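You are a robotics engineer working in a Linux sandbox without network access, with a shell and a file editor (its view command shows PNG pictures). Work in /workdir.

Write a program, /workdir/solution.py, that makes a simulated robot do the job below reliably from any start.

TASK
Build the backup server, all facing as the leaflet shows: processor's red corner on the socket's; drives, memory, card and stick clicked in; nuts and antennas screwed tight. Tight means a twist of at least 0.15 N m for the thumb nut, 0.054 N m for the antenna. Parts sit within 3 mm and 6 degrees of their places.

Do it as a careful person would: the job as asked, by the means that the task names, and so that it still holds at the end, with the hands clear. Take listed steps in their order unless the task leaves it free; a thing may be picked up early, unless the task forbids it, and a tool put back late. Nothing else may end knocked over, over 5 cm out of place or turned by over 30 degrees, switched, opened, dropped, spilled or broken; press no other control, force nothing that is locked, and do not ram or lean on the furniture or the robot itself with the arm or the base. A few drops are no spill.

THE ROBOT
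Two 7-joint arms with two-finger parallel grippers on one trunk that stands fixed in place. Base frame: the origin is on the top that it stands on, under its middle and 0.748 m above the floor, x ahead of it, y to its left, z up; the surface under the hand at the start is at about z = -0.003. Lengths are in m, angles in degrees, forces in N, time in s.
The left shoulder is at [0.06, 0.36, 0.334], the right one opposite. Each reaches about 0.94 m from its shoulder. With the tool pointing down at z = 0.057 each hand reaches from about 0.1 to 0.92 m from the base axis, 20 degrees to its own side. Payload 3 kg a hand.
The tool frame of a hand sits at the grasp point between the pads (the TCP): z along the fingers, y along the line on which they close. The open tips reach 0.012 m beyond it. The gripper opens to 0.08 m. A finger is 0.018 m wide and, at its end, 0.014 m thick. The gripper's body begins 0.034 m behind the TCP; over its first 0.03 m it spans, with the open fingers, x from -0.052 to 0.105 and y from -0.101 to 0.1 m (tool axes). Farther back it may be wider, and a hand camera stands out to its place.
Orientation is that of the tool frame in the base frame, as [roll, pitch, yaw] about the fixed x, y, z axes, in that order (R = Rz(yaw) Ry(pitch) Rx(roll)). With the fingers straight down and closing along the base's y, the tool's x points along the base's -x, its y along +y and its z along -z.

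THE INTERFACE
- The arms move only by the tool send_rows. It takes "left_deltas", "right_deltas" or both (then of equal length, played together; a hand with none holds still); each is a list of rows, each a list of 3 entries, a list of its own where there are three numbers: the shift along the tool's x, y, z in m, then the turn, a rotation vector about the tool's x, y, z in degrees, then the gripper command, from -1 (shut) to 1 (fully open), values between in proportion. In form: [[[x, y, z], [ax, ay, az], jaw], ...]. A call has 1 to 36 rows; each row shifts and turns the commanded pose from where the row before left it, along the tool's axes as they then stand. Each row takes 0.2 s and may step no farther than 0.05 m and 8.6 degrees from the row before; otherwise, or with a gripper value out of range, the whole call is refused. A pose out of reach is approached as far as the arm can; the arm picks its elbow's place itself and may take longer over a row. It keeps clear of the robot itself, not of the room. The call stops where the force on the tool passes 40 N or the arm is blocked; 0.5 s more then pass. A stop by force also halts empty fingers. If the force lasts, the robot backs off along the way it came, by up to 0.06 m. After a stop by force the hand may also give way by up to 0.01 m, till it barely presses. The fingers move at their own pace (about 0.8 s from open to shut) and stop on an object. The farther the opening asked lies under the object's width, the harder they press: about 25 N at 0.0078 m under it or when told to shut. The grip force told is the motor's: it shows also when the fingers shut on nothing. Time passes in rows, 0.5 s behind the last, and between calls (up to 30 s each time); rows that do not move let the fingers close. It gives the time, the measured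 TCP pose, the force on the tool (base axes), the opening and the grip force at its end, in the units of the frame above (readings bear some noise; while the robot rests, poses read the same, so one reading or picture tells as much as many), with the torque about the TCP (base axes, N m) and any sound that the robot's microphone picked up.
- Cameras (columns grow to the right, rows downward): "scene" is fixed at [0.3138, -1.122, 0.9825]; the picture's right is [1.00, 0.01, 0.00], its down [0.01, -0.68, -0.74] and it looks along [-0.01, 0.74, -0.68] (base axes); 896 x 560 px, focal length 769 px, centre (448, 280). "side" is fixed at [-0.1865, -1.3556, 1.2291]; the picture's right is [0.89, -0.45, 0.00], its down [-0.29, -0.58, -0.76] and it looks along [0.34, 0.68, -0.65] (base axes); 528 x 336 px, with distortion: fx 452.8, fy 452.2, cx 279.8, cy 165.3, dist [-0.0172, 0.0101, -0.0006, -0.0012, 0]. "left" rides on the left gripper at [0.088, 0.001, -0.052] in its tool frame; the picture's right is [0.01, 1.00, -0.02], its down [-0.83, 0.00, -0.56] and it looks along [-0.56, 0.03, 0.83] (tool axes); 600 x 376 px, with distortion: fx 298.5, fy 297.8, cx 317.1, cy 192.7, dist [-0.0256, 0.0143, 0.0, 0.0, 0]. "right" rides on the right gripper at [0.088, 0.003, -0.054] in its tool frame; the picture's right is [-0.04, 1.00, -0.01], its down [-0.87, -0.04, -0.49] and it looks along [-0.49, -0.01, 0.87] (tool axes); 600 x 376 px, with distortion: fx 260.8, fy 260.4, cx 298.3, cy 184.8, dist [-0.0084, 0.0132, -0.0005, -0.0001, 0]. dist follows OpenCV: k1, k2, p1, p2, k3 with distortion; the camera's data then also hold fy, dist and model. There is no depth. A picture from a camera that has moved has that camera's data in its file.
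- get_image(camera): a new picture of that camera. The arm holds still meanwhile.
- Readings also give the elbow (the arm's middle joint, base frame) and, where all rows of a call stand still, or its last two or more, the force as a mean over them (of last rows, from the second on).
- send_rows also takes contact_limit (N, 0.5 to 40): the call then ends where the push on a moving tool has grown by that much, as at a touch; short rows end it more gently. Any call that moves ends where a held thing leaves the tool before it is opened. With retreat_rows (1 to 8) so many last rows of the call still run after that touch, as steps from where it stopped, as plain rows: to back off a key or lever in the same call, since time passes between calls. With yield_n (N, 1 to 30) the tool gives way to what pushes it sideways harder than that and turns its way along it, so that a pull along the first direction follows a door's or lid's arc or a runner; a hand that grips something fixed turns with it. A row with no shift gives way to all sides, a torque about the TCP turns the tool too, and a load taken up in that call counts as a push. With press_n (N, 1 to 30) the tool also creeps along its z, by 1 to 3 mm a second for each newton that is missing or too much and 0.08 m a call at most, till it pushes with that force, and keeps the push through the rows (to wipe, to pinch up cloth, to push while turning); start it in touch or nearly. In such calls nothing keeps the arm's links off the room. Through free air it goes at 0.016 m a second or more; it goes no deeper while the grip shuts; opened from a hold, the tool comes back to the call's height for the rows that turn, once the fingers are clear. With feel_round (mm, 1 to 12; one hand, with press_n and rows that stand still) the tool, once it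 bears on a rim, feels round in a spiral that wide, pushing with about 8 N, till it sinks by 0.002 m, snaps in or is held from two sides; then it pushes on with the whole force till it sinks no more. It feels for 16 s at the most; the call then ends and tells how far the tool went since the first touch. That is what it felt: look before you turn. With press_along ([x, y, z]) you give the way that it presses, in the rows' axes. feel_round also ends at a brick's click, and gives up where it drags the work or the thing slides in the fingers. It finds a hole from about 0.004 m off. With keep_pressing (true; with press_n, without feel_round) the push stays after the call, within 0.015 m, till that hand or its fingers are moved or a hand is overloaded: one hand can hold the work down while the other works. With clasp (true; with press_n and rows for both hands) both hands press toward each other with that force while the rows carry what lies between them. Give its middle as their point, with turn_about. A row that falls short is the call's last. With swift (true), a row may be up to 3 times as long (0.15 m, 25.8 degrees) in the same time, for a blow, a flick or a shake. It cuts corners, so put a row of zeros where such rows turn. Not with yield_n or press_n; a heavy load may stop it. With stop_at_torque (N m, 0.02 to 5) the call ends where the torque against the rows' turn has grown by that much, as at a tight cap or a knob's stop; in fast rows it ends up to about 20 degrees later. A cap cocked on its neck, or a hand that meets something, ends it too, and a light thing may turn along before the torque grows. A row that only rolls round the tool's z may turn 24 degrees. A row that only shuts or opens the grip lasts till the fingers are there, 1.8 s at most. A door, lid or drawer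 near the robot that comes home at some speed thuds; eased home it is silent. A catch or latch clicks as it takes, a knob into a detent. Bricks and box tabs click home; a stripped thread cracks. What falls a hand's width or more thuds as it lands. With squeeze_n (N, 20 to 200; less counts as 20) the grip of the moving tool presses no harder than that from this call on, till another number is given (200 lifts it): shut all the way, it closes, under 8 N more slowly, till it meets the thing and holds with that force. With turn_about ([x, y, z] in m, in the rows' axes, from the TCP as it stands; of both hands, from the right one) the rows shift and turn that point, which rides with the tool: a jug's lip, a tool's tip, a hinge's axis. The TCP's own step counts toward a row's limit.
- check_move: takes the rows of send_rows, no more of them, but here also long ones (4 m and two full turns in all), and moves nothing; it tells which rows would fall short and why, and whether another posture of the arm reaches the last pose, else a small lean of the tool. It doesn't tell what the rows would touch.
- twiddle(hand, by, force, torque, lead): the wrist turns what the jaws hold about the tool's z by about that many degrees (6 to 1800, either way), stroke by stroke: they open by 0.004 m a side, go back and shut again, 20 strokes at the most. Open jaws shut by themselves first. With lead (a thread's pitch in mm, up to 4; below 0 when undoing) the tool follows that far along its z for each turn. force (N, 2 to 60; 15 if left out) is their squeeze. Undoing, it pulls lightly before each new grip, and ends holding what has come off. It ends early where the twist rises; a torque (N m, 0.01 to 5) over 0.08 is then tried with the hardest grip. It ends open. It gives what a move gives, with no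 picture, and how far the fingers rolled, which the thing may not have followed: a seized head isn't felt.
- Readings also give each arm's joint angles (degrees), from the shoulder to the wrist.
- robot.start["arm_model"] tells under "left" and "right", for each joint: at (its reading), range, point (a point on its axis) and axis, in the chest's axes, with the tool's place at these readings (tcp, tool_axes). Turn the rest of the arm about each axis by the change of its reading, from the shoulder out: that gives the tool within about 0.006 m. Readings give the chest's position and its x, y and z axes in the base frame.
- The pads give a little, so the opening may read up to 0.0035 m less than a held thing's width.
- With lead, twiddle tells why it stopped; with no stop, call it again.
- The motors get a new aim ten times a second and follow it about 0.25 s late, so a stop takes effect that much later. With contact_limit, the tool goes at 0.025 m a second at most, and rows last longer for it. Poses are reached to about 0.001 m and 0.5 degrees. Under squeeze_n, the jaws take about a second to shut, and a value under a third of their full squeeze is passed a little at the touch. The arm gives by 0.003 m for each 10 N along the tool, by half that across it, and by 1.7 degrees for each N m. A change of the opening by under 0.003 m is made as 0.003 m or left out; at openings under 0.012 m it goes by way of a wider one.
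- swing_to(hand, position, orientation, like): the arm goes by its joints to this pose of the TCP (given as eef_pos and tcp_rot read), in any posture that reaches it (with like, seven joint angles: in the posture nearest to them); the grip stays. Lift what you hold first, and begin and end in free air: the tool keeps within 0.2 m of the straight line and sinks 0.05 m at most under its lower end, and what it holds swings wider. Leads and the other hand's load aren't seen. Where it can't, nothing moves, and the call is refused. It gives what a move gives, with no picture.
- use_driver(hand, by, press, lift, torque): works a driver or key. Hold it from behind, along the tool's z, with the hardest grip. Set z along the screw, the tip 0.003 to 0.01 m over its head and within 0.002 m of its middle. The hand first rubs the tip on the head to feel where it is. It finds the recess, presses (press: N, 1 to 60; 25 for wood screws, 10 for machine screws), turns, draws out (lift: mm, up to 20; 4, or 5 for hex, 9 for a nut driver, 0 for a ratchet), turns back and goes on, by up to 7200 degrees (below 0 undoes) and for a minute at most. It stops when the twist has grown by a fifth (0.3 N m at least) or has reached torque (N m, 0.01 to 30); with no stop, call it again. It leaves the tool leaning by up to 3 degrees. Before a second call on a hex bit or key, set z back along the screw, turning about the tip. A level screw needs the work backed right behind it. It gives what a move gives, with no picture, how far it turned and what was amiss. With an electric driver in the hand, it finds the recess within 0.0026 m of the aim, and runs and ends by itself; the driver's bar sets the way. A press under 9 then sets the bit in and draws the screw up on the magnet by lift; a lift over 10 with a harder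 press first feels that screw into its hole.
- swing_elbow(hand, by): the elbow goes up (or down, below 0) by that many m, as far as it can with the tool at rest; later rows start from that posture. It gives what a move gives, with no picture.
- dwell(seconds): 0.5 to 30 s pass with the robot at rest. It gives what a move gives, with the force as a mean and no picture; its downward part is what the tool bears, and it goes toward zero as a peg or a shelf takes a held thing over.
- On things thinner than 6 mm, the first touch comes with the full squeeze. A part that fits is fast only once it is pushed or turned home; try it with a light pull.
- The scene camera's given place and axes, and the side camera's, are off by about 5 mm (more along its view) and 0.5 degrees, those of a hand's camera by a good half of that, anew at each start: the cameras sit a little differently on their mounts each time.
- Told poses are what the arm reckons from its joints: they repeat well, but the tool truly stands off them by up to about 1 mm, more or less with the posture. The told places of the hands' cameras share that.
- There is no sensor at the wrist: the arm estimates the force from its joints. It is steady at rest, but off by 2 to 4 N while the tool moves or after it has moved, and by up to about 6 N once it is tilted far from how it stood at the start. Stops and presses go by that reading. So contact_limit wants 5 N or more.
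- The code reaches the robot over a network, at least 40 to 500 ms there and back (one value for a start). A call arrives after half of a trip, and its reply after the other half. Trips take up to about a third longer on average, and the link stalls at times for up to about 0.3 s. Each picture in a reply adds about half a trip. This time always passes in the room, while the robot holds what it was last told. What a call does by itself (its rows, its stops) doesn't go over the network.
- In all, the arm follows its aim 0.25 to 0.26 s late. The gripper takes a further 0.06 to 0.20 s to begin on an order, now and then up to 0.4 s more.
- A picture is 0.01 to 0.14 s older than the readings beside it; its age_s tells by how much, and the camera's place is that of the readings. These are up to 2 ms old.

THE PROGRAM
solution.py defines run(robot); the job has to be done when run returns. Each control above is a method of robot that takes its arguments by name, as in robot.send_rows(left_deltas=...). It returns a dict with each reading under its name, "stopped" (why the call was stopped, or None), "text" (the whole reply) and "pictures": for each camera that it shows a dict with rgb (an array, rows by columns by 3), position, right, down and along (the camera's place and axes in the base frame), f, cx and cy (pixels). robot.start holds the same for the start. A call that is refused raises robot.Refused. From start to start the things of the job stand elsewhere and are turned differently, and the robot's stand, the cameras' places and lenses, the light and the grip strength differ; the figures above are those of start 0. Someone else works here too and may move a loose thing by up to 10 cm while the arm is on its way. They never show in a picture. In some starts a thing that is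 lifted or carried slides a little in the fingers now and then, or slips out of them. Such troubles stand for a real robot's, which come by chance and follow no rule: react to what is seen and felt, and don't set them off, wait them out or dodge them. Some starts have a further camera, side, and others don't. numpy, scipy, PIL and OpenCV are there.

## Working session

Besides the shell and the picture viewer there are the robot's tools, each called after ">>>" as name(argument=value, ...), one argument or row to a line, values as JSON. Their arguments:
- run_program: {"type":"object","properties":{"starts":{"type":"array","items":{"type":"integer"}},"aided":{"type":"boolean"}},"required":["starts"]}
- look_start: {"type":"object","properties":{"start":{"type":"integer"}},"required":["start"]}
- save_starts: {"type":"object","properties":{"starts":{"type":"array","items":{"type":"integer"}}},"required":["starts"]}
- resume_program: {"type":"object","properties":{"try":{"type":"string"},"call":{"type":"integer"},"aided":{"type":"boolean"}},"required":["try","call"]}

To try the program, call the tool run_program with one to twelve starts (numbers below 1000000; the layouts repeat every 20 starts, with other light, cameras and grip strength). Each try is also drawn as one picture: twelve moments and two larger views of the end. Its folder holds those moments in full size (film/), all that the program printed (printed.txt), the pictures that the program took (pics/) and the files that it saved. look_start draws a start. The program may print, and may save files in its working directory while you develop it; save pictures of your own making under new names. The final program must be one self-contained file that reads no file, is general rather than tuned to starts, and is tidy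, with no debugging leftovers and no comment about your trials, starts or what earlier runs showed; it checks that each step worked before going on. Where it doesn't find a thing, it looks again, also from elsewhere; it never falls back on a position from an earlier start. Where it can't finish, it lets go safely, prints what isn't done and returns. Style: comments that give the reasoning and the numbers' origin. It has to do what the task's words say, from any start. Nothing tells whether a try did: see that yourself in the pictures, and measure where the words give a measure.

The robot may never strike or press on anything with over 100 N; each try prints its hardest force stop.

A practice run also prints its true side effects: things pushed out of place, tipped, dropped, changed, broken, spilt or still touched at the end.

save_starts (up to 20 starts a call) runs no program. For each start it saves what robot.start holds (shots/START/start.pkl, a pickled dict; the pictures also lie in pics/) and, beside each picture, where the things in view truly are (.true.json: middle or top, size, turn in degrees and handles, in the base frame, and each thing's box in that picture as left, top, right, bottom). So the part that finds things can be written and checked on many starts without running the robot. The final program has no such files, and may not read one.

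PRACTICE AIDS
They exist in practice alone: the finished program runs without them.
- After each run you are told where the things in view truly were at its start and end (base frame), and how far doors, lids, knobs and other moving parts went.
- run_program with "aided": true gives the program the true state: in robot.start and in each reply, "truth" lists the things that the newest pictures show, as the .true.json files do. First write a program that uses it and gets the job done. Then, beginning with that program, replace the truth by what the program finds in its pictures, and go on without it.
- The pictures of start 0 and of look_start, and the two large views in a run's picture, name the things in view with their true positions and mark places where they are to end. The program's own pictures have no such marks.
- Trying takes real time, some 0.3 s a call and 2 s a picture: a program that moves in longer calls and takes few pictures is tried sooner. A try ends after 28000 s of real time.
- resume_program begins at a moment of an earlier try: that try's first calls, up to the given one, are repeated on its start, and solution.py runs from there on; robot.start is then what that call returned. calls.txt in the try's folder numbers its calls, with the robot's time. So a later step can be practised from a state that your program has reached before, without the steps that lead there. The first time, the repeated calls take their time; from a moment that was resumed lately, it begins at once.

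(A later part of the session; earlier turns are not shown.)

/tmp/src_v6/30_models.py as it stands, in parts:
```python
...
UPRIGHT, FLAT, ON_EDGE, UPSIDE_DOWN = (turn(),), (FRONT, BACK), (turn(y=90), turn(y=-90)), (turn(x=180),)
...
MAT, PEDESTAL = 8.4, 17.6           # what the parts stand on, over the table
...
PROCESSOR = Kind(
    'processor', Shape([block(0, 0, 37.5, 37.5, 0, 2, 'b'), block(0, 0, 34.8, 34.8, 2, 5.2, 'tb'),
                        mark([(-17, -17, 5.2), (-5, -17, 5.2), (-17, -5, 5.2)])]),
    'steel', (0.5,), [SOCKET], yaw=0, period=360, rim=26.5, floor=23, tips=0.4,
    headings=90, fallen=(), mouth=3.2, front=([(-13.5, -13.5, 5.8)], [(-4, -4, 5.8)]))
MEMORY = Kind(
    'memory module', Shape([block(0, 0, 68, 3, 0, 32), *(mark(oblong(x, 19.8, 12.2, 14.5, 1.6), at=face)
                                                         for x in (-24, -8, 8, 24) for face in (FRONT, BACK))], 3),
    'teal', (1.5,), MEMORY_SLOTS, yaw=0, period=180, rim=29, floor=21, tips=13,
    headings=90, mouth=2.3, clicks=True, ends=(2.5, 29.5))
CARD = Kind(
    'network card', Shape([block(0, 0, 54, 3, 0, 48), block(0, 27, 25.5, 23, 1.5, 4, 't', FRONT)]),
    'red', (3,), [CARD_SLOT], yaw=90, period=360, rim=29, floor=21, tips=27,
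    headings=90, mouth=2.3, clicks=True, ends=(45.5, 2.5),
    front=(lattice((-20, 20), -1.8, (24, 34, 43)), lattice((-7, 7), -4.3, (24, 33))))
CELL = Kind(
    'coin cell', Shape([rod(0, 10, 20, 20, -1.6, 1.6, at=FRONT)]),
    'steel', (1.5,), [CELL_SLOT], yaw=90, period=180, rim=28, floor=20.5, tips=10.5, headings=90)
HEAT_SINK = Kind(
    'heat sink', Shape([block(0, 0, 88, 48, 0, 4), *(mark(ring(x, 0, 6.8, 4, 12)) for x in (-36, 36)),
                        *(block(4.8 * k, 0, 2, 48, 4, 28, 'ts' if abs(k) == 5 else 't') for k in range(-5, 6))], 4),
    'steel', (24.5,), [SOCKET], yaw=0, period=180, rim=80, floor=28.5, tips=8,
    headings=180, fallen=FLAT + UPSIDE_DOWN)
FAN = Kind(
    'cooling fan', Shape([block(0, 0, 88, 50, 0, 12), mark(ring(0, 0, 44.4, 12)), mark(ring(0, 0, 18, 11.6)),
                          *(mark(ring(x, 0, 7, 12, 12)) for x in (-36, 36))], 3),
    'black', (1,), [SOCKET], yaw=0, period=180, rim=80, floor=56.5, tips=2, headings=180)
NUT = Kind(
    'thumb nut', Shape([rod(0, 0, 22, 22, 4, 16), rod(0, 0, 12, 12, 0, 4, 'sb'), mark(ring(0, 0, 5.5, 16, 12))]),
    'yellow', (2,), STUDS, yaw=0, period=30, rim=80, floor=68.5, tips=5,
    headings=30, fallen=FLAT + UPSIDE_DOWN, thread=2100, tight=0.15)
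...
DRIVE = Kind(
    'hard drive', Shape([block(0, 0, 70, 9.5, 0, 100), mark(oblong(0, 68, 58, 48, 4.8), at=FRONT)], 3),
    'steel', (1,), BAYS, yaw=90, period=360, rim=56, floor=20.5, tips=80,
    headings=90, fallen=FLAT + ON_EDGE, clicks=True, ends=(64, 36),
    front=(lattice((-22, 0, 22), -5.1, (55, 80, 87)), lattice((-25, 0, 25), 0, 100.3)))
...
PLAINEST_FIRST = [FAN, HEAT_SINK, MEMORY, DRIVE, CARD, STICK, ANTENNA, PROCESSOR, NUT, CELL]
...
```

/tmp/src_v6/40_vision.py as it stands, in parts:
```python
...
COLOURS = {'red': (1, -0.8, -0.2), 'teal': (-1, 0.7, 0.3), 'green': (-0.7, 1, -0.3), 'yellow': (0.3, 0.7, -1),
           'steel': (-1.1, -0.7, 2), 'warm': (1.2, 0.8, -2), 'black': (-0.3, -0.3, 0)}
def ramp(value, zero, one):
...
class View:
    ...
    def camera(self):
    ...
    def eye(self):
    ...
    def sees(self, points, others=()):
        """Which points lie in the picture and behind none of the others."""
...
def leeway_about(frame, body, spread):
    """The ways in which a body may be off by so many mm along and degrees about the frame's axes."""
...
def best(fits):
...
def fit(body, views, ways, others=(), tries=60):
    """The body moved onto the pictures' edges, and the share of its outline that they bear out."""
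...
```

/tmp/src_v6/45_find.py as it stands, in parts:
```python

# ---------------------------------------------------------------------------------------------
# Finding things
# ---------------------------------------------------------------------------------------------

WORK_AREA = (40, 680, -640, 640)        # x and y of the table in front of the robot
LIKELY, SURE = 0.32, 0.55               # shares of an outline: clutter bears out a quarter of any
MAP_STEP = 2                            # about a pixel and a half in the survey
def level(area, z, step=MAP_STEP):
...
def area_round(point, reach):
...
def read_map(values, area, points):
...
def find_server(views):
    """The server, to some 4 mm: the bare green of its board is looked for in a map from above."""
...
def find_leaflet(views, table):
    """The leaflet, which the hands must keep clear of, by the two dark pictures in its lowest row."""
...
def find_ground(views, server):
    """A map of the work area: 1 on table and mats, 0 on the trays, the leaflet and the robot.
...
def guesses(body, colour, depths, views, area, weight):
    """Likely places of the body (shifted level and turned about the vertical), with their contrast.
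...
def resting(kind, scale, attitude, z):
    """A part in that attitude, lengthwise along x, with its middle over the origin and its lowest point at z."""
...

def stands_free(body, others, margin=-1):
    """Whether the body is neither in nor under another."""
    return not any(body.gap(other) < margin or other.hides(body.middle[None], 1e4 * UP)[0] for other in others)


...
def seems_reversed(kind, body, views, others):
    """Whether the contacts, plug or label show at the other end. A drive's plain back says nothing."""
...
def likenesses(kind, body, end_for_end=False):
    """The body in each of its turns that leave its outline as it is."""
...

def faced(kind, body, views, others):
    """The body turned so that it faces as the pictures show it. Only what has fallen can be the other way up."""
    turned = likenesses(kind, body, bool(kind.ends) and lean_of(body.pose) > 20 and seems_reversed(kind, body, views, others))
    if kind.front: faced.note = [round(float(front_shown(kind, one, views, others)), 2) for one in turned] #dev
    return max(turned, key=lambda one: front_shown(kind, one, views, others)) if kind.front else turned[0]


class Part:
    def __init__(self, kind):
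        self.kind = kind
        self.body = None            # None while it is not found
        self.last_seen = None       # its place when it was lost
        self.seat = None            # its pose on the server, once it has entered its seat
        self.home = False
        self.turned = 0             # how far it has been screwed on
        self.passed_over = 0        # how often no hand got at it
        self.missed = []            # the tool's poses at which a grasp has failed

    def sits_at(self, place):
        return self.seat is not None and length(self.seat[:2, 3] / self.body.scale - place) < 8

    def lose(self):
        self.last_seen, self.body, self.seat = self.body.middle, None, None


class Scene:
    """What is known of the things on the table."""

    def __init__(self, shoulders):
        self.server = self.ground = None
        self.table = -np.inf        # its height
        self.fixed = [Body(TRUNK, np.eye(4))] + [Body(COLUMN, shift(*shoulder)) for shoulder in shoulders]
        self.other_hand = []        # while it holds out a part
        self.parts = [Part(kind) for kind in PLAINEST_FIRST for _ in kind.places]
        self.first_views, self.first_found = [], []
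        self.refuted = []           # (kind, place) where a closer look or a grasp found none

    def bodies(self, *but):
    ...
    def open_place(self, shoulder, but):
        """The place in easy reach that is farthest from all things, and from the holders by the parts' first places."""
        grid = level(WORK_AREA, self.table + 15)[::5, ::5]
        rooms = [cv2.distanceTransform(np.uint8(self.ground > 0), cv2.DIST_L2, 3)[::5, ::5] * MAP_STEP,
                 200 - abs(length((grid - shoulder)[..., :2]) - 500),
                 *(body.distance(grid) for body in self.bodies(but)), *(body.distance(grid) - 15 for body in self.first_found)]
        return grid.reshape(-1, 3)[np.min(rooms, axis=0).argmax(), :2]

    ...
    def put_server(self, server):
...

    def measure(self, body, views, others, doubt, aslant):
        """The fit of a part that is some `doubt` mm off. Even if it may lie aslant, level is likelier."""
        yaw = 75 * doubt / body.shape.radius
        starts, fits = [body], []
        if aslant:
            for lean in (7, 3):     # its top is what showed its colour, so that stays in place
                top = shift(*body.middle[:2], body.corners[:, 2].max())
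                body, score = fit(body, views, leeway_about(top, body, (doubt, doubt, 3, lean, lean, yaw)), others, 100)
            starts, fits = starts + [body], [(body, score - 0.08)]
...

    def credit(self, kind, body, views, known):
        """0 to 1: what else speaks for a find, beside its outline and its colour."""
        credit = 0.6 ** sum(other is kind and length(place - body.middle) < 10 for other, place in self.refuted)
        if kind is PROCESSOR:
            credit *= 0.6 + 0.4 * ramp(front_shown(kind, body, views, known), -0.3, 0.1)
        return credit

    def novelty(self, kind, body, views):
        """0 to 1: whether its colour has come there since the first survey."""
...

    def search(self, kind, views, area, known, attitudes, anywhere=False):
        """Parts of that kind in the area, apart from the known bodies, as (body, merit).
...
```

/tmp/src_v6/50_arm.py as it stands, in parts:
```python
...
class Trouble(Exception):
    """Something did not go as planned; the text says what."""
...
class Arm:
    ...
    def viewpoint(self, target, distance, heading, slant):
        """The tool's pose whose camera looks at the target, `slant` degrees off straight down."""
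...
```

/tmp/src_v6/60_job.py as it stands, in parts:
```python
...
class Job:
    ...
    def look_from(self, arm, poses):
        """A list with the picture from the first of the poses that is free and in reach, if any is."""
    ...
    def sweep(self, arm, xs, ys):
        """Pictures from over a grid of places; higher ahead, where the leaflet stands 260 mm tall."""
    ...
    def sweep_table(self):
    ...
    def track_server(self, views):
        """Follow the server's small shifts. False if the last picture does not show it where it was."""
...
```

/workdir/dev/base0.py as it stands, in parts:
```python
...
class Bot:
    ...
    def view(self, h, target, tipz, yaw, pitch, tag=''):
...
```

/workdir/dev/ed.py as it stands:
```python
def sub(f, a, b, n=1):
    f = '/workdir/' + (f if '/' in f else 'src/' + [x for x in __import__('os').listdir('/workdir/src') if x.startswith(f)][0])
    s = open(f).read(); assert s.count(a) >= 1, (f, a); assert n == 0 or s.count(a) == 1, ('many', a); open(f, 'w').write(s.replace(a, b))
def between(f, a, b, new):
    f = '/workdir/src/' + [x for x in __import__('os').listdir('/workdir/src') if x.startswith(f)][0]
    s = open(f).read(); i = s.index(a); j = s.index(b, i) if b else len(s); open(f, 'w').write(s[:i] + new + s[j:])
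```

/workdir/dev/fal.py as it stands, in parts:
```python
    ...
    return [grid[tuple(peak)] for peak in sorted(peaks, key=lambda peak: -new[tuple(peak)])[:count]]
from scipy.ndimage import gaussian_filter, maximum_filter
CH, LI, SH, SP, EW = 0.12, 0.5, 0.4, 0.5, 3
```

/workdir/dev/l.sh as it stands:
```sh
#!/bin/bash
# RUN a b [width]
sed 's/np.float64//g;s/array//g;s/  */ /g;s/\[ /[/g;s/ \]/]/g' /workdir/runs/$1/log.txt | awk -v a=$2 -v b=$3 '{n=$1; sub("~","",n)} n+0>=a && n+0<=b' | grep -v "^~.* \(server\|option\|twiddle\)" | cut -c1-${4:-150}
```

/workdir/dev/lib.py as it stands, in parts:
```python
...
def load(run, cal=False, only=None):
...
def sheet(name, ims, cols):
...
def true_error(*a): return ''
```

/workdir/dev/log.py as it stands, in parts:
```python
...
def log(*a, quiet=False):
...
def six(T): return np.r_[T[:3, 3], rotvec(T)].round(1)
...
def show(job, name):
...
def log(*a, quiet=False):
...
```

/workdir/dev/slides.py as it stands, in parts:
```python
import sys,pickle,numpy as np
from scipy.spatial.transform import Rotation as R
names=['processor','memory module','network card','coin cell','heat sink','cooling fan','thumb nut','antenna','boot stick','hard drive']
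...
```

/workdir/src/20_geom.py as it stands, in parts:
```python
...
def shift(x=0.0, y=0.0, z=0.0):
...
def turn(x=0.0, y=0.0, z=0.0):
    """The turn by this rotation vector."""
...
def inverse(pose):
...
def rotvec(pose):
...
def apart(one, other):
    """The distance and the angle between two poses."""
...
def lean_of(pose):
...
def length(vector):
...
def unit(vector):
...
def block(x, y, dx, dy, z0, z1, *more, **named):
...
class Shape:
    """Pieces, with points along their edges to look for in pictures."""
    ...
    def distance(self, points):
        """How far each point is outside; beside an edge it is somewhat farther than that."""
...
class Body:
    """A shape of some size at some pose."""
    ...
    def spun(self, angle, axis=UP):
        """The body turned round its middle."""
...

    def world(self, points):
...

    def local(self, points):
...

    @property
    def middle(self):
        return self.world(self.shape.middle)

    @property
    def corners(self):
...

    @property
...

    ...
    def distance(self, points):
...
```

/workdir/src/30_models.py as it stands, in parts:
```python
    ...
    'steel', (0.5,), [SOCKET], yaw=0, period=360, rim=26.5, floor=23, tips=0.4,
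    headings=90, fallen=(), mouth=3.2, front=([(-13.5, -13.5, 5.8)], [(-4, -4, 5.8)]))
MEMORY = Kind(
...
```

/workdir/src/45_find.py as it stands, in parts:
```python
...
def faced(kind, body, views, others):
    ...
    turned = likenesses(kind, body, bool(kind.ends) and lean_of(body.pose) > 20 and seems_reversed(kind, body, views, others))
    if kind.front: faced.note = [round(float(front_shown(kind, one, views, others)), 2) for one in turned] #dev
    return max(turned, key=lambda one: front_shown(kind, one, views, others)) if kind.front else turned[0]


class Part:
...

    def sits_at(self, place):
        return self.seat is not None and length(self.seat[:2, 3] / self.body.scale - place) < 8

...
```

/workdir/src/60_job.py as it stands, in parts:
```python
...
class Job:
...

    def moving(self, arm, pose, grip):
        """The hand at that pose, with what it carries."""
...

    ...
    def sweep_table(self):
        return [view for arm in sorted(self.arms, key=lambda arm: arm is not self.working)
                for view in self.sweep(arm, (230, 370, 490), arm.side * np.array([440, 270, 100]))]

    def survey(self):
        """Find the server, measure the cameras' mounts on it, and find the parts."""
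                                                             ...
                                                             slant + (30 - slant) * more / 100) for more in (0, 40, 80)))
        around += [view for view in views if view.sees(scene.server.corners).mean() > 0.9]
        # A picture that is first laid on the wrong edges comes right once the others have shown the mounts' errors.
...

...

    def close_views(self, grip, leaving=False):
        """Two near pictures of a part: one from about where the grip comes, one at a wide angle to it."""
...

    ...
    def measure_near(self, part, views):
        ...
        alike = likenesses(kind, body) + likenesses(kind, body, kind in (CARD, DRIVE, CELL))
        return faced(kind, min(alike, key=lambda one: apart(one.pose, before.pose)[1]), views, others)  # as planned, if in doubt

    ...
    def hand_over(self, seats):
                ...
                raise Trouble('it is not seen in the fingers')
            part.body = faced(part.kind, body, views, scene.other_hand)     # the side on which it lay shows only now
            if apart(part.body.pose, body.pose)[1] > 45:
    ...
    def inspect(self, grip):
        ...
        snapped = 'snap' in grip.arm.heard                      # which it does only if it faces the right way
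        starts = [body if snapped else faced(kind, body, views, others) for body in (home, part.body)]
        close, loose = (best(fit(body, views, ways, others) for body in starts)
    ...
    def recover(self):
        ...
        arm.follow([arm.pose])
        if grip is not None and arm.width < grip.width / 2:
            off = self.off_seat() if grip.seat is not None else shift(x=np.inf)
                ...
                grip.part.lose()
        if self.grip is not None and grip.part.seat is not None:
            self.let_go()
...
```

```bash
cd /workdir && python3 - <<'EOF'
s=open('src/45_find.py').read(); i=s.index('class Part:')
open('src/45_find.py','w').write(s[:i].rstrip('\n')+'\n\n')
open('src/48_scene.py','w').write('''
# ---------------------------------------------------------------------------------------------
# What is known of the things on the table
# ---------------------------------------------------------------------------------------------

'''+s[i:].replace('    """What is known of the things on the table."""\n\n',''))
EOF
cat > src/46_fallen.py <<'EOF'

# ---------------------------------------------------------------------------------------------
# Finding what has fallen. It may lie anyhow, but it lies where the first pictures showed nothing.
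# ---------------------------------------------------------------------------------------------

class Backdrop:
    """For every second pixel of a picture: its colour, and the point of the known things that it should show.

    The things come in pairs: where each is now, and where it was in the first pictures (None to leave it out).
    """

    def __init__(self, view, things, table):
        self.view = view
        self.colour = cv2.blur(view.rgb, (3, 3))[::2, ::2] / np.float32(view.mount.white)
        known = view.valid[::2, ::2]
        pixels = 2 * np.dstack(np.indices(known.shape)[::-1])
        rays = unit(np.dstack([(pixels - view.centre) / view.focal, np.ones(known.shape)])) @ view.camera[:3, :3].T
        self.points = view.eye + rays * (table + MAT / 2 - view.eye[2]) / np.minimum(rays[..., 2:], -0.05)
        self.at_first, left_out = self.points.copy(), np.zeros_like(known)
        for body, first in things:
            near = length(np.cross(rays, body.middle - view.eye)) < body.shape.radius * body.scale
            cover = body.shape.cover(body.local(self.points[near]), body.local(view.eye))
            self.points[near] += cover[:, None] * (view.eye - self.points[near])
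            near[near] = cover > 0
            self.at_first[near], left_out[near] = (first or body).world(body.local(self.points[near])), first is None
        self.known, self.news, self.edges = known & ~left_out, None, None

    def index(self, points):
        rows, columns = self.view.index(self.view.pixels(points))
        return rows // 2, columns // 2

    def compared(self, firsts):
        """Set the news: 1 where none of the first pictures has that colour, -1 where one has, 0 where none tells."""
        points, colour = self.at_first[self.known], self.colour[self.known]
        least = np.full(len(points), np.inf)
        for first in firsts:
            at = first.index(points)
            seen = np.flatnonzero(first.known[at] & (length(first.points[at] - points) < 8))
            now, then = colour[seen], first.colour[at][seen]
            shade = np.clip(now.sum(1) / (then.sum(1) + 1e-3), 0.4, 1)      # new shadows count for little
            change = np.log((now + 0.1) / (shade[:, None] * then + 0.1))
            light = change.mean(1)                  # between pictures it differs four times as much as the hue
            change = np.hypot(length(change - light[:, None]) / 0.12, light / 0.5) + (1 - shade) / 2
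            least[seen] = np.minimum(least[seen], change)
        self.news = np.zeros(self.known.shape, np.float32)
        self.news[self.known] = np.isfinite(least) * (2 * ramp(least, 0.5, 1.5) - 1)
        rgb = self.view.rgb
        strength = np.hypot(*(length(cv2.Sobel(rgb, -1, *way)) / 8 for way in ((1, 0), (0, 1)))) / (3 + 0.06 * rgb.mean(2))
        fine, broad = (cv2.GaussianBlur(strength ** 2 / (strength ** 2 + 1), (0, 0), size)[::2, ::2] for size in (1, 5))
        self.edges = (fine - 0.7 * broad) * cv2.dilate(self.news.clip(0, 1), np.ones((3, 3)))
        return self

    def on_and_round(self, body):
        """The pixels that the body covers, and those in a narrow band round them."""
        on = np.zeros(self.known.shape, np.uint8)
        cv2.fillConvexPoly(on, cv2.convexHull(np.int32(8 * self.view.pixels(body.corners).clip(-5e3, 5e3))), 1, shift=4)
        shown = self.known & (self.points[..., 2] < body.middle[2] + 6)
        return shown & (on > 0), shown & (cv2.dilate(on, np.ones((7, 7))) > on)


def news_at(backdrops, points):
    """How new the pictures find the points in space, and how much like a new edge: two arrays of -1 to 1."""
    total, count = 0, 1
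    for one in backdrops:
        at = one.index(points)
        seen = one.known[at] & (points[..., 2] > one.points[at][..., 2] - 6)
        total, count = total + seen * np.array([one.news[at], one.edges[at]]), count + seen
    return np.float32(total / count)


def novelty(kind, body, backdrops):
    """0 to 1: whether what the body covers is new, and has more of its colour than what lies round it."""
    news, tints = [], ([], [])
    for one in backdrops:
        zones = one.on_and_round(body)
        news += list(one.news[zones[0]])
        for zone, some in zip(zones, tints):
            some += list(np.log(one.colour[zone] + 0.06) @ COLOURS[kind.colour])
    if not all(tints):
        return 0.0
    contrast = np.percentile(tints[0], 75) - np.median(tints[1])
    return ramp(np.mean(news), -0.6, 0.4) * (0.7 + 0.3 * ramp(contrast, 0, 0.2))


def tumbled(body, backdrops, others, table):
    """The body, near its place, in the poses in which it best fills what is new and has its edges on new edges.

    Thousands of random poses each keep those random steps that make them better, and the worst drop out.
    """
    shape, random = body.shape, np.random.default_rng(0)
    step = max(1.5, shape.radius / 25)
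    half = int(1.8 * shape.radius / step) + 4
    grid = body.middle + step * (np.moveaxis(np.indices((2 * half + 1,) * 3), 0, 3) - half)
    values = news_at(backdrops, grid)
    values[:, grid[..., 2] < table - 1.5] = -1
    for other in others:
        near = (values[0] > -0.3) & (length(grid - other.middle) < other.shape.radius * other.scale)
        near[near] = other.distance(grid[near]) < -1.5
        values[:, near] = -0.3                      # no worse than that, as a drive may have dropped into a bay
    inner = random.uniform(shape.low, shape.high, (400, 3))
    points = [np.float32((some - shape.middle) * body.scale / step).T
              for some in (inner[shape.distance(inner) < 0.5][:80], random.permutation(shape.points)[:120])]

    def worth(turns, places):
        cells = (np.int32(np.float32(turns) @ some + places[..., None] + half + 0.5).clip(0, 2 * half) for some in points)
        return sum(weight * value[at[:, 0], at[:, 1], at[:, 2]].mean(1) for weight, value, at in zip((1, 3), values, cells))

    turns = Rotation.from_quat(random.normal(size=(6000, 4))).as_matrix()
    places = random.normal(size=(6000, 3)) * 0.25 * shape.radius / step
    merits = worth(turns, places)
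    for count, size in zip(np.geomspace(6000, 300, 70), np.geomspace(0.25, 0.025, 70)):
        kept = np.argsort(-merits)[:int(count)]
        turns, places, merits = turns[kept], places[kept], merits[kept]
        steps = size * random.normal(size=(2, len(kept), 3)) * (random.random((2, len(kept), 3)) < 0.5)
        tried = turns @ Rotation.from_rotvec(1.5 * steps[0]).as_matrix(), places + steps[1] * shape.radius / step
        merit = worth(*tried)
        better = merit > merits
        turns[better], places[better], merits[better] = tried[0][better], tried[1][better], merit[better]
    found = []
    for number in np.argsort(-merits):
        pose = shift(*body.middle + step * places[number])
        pose[:3, :3] = turns[number]
        one = body.at(pose @ shift(*-shape.middle * body.scale))
        if len(found) < 5 and all(other.distance(one.corners).max() > 2 * step for other in found):
            found.append(one)
    return found

EOF
cat > /tmp/e.py <<'EOF'
exec(open('/workdir/dev/ed.py').read())
sub('10','from scipy.spatial','from scipy.ndimage import gaussian_filter, maximum_filter\nfrom scipy.spatial')
sub('48',"        self.last_seen = None ","        self.first = None           # its body in the first pictures\n        self.last_seen = None ")
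sub('48',"        self.missed = []            # the tool's poses at which a grasp has failed\n","        self.missed = []            # the tool's poses at which a grasp has failed\n        self.dragged = []           # the places that it has been drawn towards\n")
sub('48',"self.server = self.ground = None","self.server = self.first_server = self.ground = None")
sub('48',"        self.first_views, self.first_found = [], []\n","        self.first_backdrops, self.holders = [], []\n")
sub('48','''all things, and from the holders by the parts' first places."""''','''all things."""''')
sub('48',"*(body.distance(grid) for body in self.bodies(but)), *(body.distance(grid) - 15 for body in self.first_found)]","*(body.distance(grid) for body in self.bodies(but)), *(body.distance(grid) - 10 for body in self.holders)]")
between('48','    def novelty(self',None,'''    def search(self, kind, views, area, known, attitudes):
        """Parts of that kind that rest level in the area, apart from the known bodies, as (body, merit).

        Colour proposes them, and their edges have to bear them out.
        """
        scale, floors = self.server.scale, [0, MAT] + [PEDESTAL] * (kind is PROCESSOR)
        margin = 6 if kind is CELL else -1                          # any bluish edge could pass for the cell
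        weight, proposed, found = read_map(self.ground, WORK_AREA, level(area, 0)), [], []
        for floor, attitude in itertools.product(floors, attitudes):
            depths = kind.depths if lean_of(attitude) < 45 else (3 if kind.tight else 1,)
            body = resting(kind, scale, attitude, self.table + floor * scale)
            proposed += guesses(body, kind.colour, depths, views, area, weight)
        free = (guess for guess in sorted(proposed, key=lambda guess: -guess[1]) if stands_free(guess[0], known, margin))
        for body, contrast in itertools.islice(free, (4 + 2 * len(kind.places)) * len(floors)):
            yaws = (0, 45, 90, 135) if kind is CELL else (0,)       # a mere glint may be all of its colour
            body, score = best(self.measure(faced(kind, body.spun(yaw), views, known), views, known, 2.0) for yaw in yaws)
            inside = read_map(self.ground, WORK_AREA, body.middle[None, None]).item()
            found.append((body, score * np.sqrt(min(contrast / 0.3, 1)) * inside * self.credit(kind, body, views, known)))
            body.note = contrast, score #dev
        return found

    def find_parts(self, views):
        """Look for each part, standing and then lying."""
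        for kind in PLAINEST_FIRST:
            stages, found = [(UPRIGHT, 1.0), (kind.fallen, 0.9)], []
            for part in [part for part in self.parts if part.kind is kind]:
                known = self.bodies()
                while stages and best(found)[1] < SURE:
                    attitudes, prior = stages.pop(0)
                    found += [(body, prior * merit) for body, merit in self.search(kind, views, WORK_AREA, known, attitudes)]
                body, merit = best(found)
                if merit > LIKELY:
                    part.first = part.body = faced(kind, body, views, known)
                    found = [pair for pair in found if stands_free(pair[0], [body], 3)]
                    self.holders += [holder_of(body)] * (kind not in (HEAT_SINK, FAN, NUT) and lean_of(body.pose) < 20)
                log('  found', kind.name, round(merit, 2), len(stages), part.body and (np.array(body.note), six(body.pose), true_error(part)), quiet=merit > .45) #dev

    def backdrop(self, view):
        things = [(self.server, self.first_server), *((part.body, part.first) for part in self.parts if part.body),
                  *((body, None) for body in self.fixed)]
        return Backdrop(view, things, self.table)

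    def new_places(self, kind, backdrops, area):
        """The places at which most is new, in lumps of a part's size."""
        grid = np.array([level(area, self.table + z, 6) for z in range(3, 140, 6)])
        weight = np.maximum(read_map(self.ground, WORK_AREA, grid[0]), 0.3)
        new = gaussian_filter(weight * news_at(backdrops, grid)[0].clip(0) ** 2, kind.shape.radius / 18)
        peaks = (new == maximum_filter(new, 5)) & (new > 0.002)
        return grid[peaks][np.argsort(-new[peaks])[:6]]

    def search_anew(self, kind, views, area):
        """Like `search`, for a part that has been moved or has fallen: also aslant, and on top of other things."""
        if len(views) < 2:
            return []
        known, backdrops = self.bodies(), [self.backdrop(view).compared(self.first_backdrops) for view in views]
        found = self.search(kind, views, area, known, UPRIGHT + kind.fallen)
        spread = (1.5, 1.5, 2.5, *[100 / kind.shape.radius] * 3)
        for place in self.new_places(kind, backdrops, area):
            middle = Body(kind.shape, shift(*place - kind.shape.middle * self.server.scale), self.server.scale)
            starts = (faced(kind, body, views, known, True) for body in tumbled(middle, backdrops, known, self.table))
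            body, score = best(fit(body, views, leeway_about(shift(*body.middle), body, spread), known, 100) for body in starts)
            if score > 0.25:
                body, score = self.measure(faced(kind, body, views, known, True), views, known, 1.0, True)
                found.append((body, score * self.credit(kind, body, views, known)))
                body.note = -1, score #dev
        overlooked = any(part.kind is kind and part.first is None for part in self.parts)      # then it is not new
        return [(body, merit * max(novelty(kind, body, backdrops), 0.9 * overlooked)) for body, merit in found]

    def note_seat(self, part):
        """A part that has dropped squarely into a seat is pushed home there."""
        kind = part.kind
        for place, angle in itertools.product(kind.places, range(0, 360, kind.period)):
            seat = self.seat(kind, place, angle)
            off = inverse(self.server.pose @ seat) @ part.body.pose
            if (length(off[:2, 3]) < 2.5 and -3 < off[2, 3] < kind.rim - kind.floor - 0.55 * kind.mouth
                    and length(rotvec(off)) < 16 and not any(other.kind is kind and other.sits_at(place) for other in self.parts)):
                part.seat = seat @ shift(z=max(off[2, 3], 0))
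        self.put_server(self.server)

''')
sub('48',"def measure(self, body, views, others, doubt, aslant):","def measure(self, body, views, others, doubt, aslant=False):")
sub('48',"        if kind is PROCESSOR:\n            credit","        if kind is PROCESSOR and lean_of(body.pose) < 60:\n            credit")
sub('45','''def faced(kind, body, views, others):
    """The body turned so that it faces as the pictures show it. Only what has fallen can be the other way up."""
    turned = likenesses(kind, body, bool(kind.ends) and lean_of(body.pose) > 20 and seems_reversed(kind, body, views, others))''','''def faced(kind, body, views, others, fallen=False):
    """The body turned so that it faces as the pictures show it. Only what has fallen can be the other way up."""
    if (kind.ends or kind is CELL) and lean_of(body.pose) > 135:    # if in doubt, it does not stand on its head
        body = likenesses(kind, body, True)[0]
        fallen = True
    fallen = bool(kind.ends) and (fallen or lean_of(body.pose) > 20)
    turned = likenesses(kind, body, fallen and seems_reversed(kind, body, views, others))''')
sub('45','def stands_free(','''def holder_of(body):
    """The wooden holder round a standing part's foot, or the processor's pedestal: its walls are 4 mm thick."""
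    long, wide, high = body.shape.high
    return Body(Shape([block(0, 0, 2 * long + 8, 2 * wide + 8, -9, min(0.35 * high, 20))]), body.pose, body.scale)


def stands_free(''')
sub('30',"headings=90, fallen=(), mouth=3.2","headings=90, fallen=(), mouth=3.2")
EOF
python3 /tmp/e.py; grep -n "first_found\|first_views\|find_missing" src/*
```

```text
src/60_job.py:145:        scene.ground, scene.first_views = find_ground(views, scene.server), views
src/60_job.py:146:        scene.find_missing(views, WORK_AREA)
src/60_job.py:147:        scene.first_found = [part.body for part in scene.parts if part.body]
src/60_job.py:154:            self.scene.find_missing(views, area_round(part.last_seen, 170), anywhere=True)
src/60_job.py:156:            self.scene.find_missing(self.sweep_table(), WORK_AREA, anywhere=True)
```

```bash
cd /workdir && cat > /tmp/e.py <<'EOF'
exec(open('/workdir/dev/ed.py').read())
between('45','def faced(',"    if kind.front: faced.note",'''def faced(kind, body, views, others, anew=False):
    """The body turned so that it faces as the pictures show it. Only what has fallen can be the other way up."""
    if anew and kind in (MEMORY, CARD, CELL, FAN, DRIVE):           # their outlines do not tell; upright is likelier
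        body = likenesses(kind, body, lean_of(body.pose) > 90)[0]
    in_doubt = bool(kind.ends) and (anew or lean_of(body.pose) > 20)
    turned = likenesses(kind, body, in_doubt and seems_reversed(kind, body, views, others))
''')
between('60','    def survey(self):','        around += [view for view in views if','''    def views_round(self, arm, middle, nearer=0):
        """Pictures of a place from above and from all round it."""
        bearing, views = np.degrees(np.arctan2(*(middle - arm.shoulder)[1::-1])), []
        for twist, slant, distance in ((0, 0, 280), (75, 20, 260), (-10, 38, 240), (-90, 20, 260), (-175, 40, 240)):
            views += self.look_from(arm, (arm.viewpoint(middle, distance - nearer + more, bearing + arm.side * twist,
                                                        slant + (30 - slant) * more / 100) for more in (0, 40, 80)))
        return views

    def survey(self):
        """Find the server, measure the cameras' mounts on it, and find the parts."""
        scene = self.scene
        views = self.sweep_table()
        scene.server = find_server(views)
        leaflet = find_leaflet(views, scene.server.pose[2, 3])
        scene.fixed.append(leaflet.at(shift(x=-5) @ leaflet.pose))      # it is known no better than that
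        near = [view for arm in self.arms_in_turn() for view in self.views_round(arm, scene.server.middle)]
''')
sub('60','        around += [view for view in views if','        around = near + [view for view in views if')
sub('60','sorted(self.arms, key=lambda arm: arm is not self.working)','self.arms_in_turn()',0)
sub('60','    def moving(self','''    def arms_in_turn(self):
        return sorted(self.arms, key=lambda arm: arm is not self.working)

    def moving(self''')
between('60','        scene.ground, scene.first_views','    def close_views','''        scene.ground, scene.first_server = find_ground(views, scene.server), scene.server
        scene.find_parts(views)
        scene.first_backdrops = [scene.backdrop(view) for view in views + near]

    def look_for(self, part, views, area):
        """Find a lost part in the pictures. Where they leave a doubt, look at the likeliest places from nearer."""
        scene, kind, asked = self.scene, part.kind, []
        if views:
            self.track_server(sorted(views, key=lambda view: view.sees(scene.server.corners).mean())[-4:])
        dump_case(self, part, views, area) #dev
        found = scene.search_anew(kind, views, area)
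        for body, merit in sorted(found, key=lambda pair: -pair[1]):
            if best(found)[1] < SURE and len(asked) < 3 and all(length(body.middle - place) > 50 for place in asked):
                log('  closer', round(merit, 2), np.array(body.note), true_error(part, body)) #dev
                asked.append(body.middle)
                near = self.views_round(self.arms[int(body.middle[1] < 0)], body.middle, 50)
                near += sorted(views, key=lambda view: length(view.eye - body.middle))[:6 - len(near)]
                dump_case(self, part, near, area_round(body.middle, kind.shape.radius + 40)) #dev
                found = [pair for pair in found if length(pair[0].middle - body.middle) > 30]
                found += scene.search_anew(kind, near, area_round(body.middle, kind.shape.radius + 40))
        body, merit = best(found)
        if merit > LIKELY:
            part.body = body
            scene.note_seat(part)
        log('  found', kind.name, round(merit, 2), 'SEAT' * (part.seat is not None), body and (np.array(body.note), six(body.pose), true_error(part, body))) #dev

    def look_again(self, part):
        """Look for a part round the place where it was last, and then over the whole table."""
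        if part.last_seen is not None:
            x, y = np.clip(part.last_seen[0], 260, 440), part.last_seen[1]
            views = self.sweep(self.arms[int(y < 0)], (x - 70, x + 70), (y - 90, y, y + 90))
            self.look_for(part, views, area_round(part.last_seen, 220))
        if part.body is None:
            self.look_for(part, self.sweep_table(), WORK_AREA)
        if part.body is None:
            raise Trouble('it is nowhere to be seen')

''')
between('60','        if grip is not None and arm.width < grip.width / 2:','        if self.grip is not None and grip.part.seat','''        if grip is not None and grip.part.seat is None and arm.width < grip.width / 2:
            grip.part.body, self.grip = grip.part.body.at(arm.pose @ inverse(grip.hold)), None
            grip.part.lose()
''')
EOF
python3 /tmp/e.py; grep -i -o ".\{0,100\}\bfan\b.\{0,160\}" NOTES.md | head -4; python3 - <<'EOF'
import pickle,numpy as np
D=pickle.load(open('/workdir/v/drops.pk','rb'))
print([(i,d['true']['tilt']) for i,d in enumerate(D) if 'fan' in d['name'] and d['true']])
EOF
bash dev/l.sh 035_start134 560 745 110 | grep -v "^~" | cut -c1-110 | tail -22
```

```text
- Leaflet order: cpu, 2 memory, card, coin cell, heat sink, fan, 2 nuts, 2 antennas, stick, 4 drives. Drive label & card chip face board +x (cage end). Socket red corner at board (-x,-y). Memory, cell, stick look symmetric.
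), red triangle legs 12 from (-17,-17); sink base 88x48x4, 11 fins t2 pitch~4.8, holes 6.8 at +-36; fan hole 44.4, hub 17, holes 7; memory chips 12.2x14.5 pitch 16 at z19.8, gold 64x5; drive label 58x47 at z~69; card chip 25.5 wide, top z 38.5; stick body from z 
works (may tilt tool 3 deg). Floors: memory 21, cell 20.5, stick 21, drive 20.5, cpu 23, sink 28.4, fan 56.4, antenna 30.3 (pitch ~1, 1057 deg; stop text 'twist at the wrist rose to the torque asked for'). twiddle at r=325 got 'blocked (near body)'. Server is lig
osition push (push_home); hand-over for lying parts (55_grip.py); attempts loop (fill). Slide seen: fan 3.9 mm down in start 33.
[(32, 90), (44, 16), (76, 0), (85, 0)]
561 found memory module 0.33 0 (([1.1 , 0.37]), ([203.3, -36.8, 59. , 0. , 0. , 90.7]), '[0.6 -12.7 43.6] y0 t
561 TROUBLE no hand gets at it
562 == memory module [214. 259. 22.] 1139s
562 option (113, (3.9)) right w 66 lean 35 along 0
580 DROP memory module [218. -133. 182.]
580 TROUBLE the held thing left the tool (test)
581 == memory module None 1174s
599 found memory module 0.52 0 (([0.37, 0.58]), ([221.5, -157.3, 22.1, 9.1, -9.1, 95.4]), '[-0.4 0.7 1.] y0 t1
599 option (90, (5.1)) left w 3 lean 16 along 0
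610 located 2 [-0.2 5.7 0.3 11.3 1. 0.4] 0.52 0.4 15 [-0.4 -1.8 1.4] y0 t169 
613 pre 0.44 [-0.4 -1.8 1.4] y0 t169
631 entered 4 [0.4 0.3 -0.9] [-0.5 1. -0.9] [0.2 0.7 -2.6]
650 pushed 19 ((-1.6), 33) ((-1.6), 32) ((-1.6), 32) [-3. 2.8] [1.5 -0.2 -1.6 0.3 -0.6 0.] 
659 TROUBLE it is not home
662 == memory module [187. -202. 35.] 1307s
680 STOP stopped in row 2 (left hand): the force on the tool passed its limit at 40 N (the readings are from a
680 TROUBLE stopped in row 2 (left hand): the force on the tool passed its limit at 40 N (th
689 == memory module [187. -202. 35.] 1339s
708 STOP stopped in row 2 (left hand): the force on the tool passed its limit at 40 N (the readings are from a
708 TROUBLE stopped in row 2 (left hand): the force on the tool passed its limit at 40 N (th
717 == memory module [187. -202. 35.] 1374s
745 pushed 20 ((-0.7), 34) ((-0.7), 34) ((-0.8), 33) [-0.2 3.5] [1.6 0.1 -0.8 0.2 -2.5 0.] 
```

```bash
cd /workdir && cat > /tmp/e.py <<'EOF'
exec(open('/workdir/dev/ed.py').read())
between('45','def faced(',"    if kind.front: faced.note",'''def faced(kind, body, views, others, fallen=False):
    """The body turned so that it faces as the pictures show it. Only what has fallen can be the other way up."""
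    in_doubt = bool(kind.ends) and (fallen or lean_of(body.pose) > 20)
    turned = likenesses(kind, body, in_doubt and seems_reversed(kind, body, views, others))
''')
sub('48','''            starts = (faced(kind, body, views, known, True) for body in tumbled(middle, backdrops, known, self.table))
''','''            starts = (likenesses(kind, body, alike and lean_of(body.pose) > 90)[0]      # upright, if in doubt
                      for body in tumbled(middle, backdrops, known, self.table))
            starts = (faced(kind, body, views, known, True) for body in starts)
''')
sub('48',"        spread = (1.5, 1.5, 2.5, *[100 / kind.shape.radius] * 3)\n","        spread, alike = (1.5, 1.5, 2.5, *[100 / kind.shape.radius] * 3), kind in (MEMORY, CARD, CELL, FAN, DRIVE)\n")
sub('48',"    def sits_at(self","    @property\n    def was_lost(self):\n        return self.last_seen is not None\n\n    def sits_at(self")
sub('60',"            part.body = body\n            scene.note_seat","            part.body = faced(kind, body, views, scene.bodies(), True)\n            scene.note_seat")
sub('60',"                found += scene.search_anew(kind, near, area_round(body.middle, kind.shape.radius + 40))\n","                found += scene.search_anew(kind, near, area_round(body.middle, kind.shape.radius + 40))\n                views = list(dict.fromkeys(views + near))\n")
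sub('60',"        if part.last_seen is not None:","        if part.was_lost:")
sub('60',"        return faced(kind, min(alike, key=lambda one: apart(one.pose, before.pose)[1]), views, others)  # as planned, if in doubt","        as_planned = min(alike, key=lambda one: apart(one.pose, before.pose)[1])\n        return faced(kind, as_planned, views, others, part.was_lost)")
sub('60',"faced(kind, body, views, others) for body in (home, part.body)]","faced(kind, body, views, others, part.was_lost) for body in (home, part.body)]")
sub('60',"faced(part.kind, body, views, scene.other_hand)     # the side on which it lay shows only now","faced(part.kind, body, views, scene.other_hand, True)       # its underside shows only now")
EOF
python3 /tmp/e.py; cat > /tmp/fv.py <<'EOF'
exec(open('/workdir/dev/lib.py').read())
D=pickle.load(open('/workdir/v/drops.pk','rb')); ims=[]
for i in (32,38):
    d=D[i]; views,_,_=load(d['run'],cal=True,only=range(d['n'],d['n']+500)); P=np.array(d['true']['centre'])*1e3
    V=[v for v in views if v.sees(P[None])[0] and any(t['name']==d['name'] and length(np.array(t['centre'])*1e3-P)<8 for t in v.truth)]
    for a in (0,60,120,180,240,300) if i==32 else (0,180):
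        v=max(V,key=lambda v:(unit(v.eye-P)@turn(z=a)[:3,0]+.2)/length(v.eye-P)); z=length(v.eye-P)/v.focal[0]*1.7
        ims.append(np.ascontiguousarray(cv2.getRectSubPix(cv2.resize((255*(v.rgb[:,:,::-1]/255)**.5).astype(np.uint8),None,fx=z,fy=z,interpolation=cv2.INTER_CUBIC),(180,180),tuple(v.pixels(P)*z))[::-1,::-1]))
sheet('a',ims,8)
EOF
python3 /tmp/fv.py
```

```text
(no output)
```

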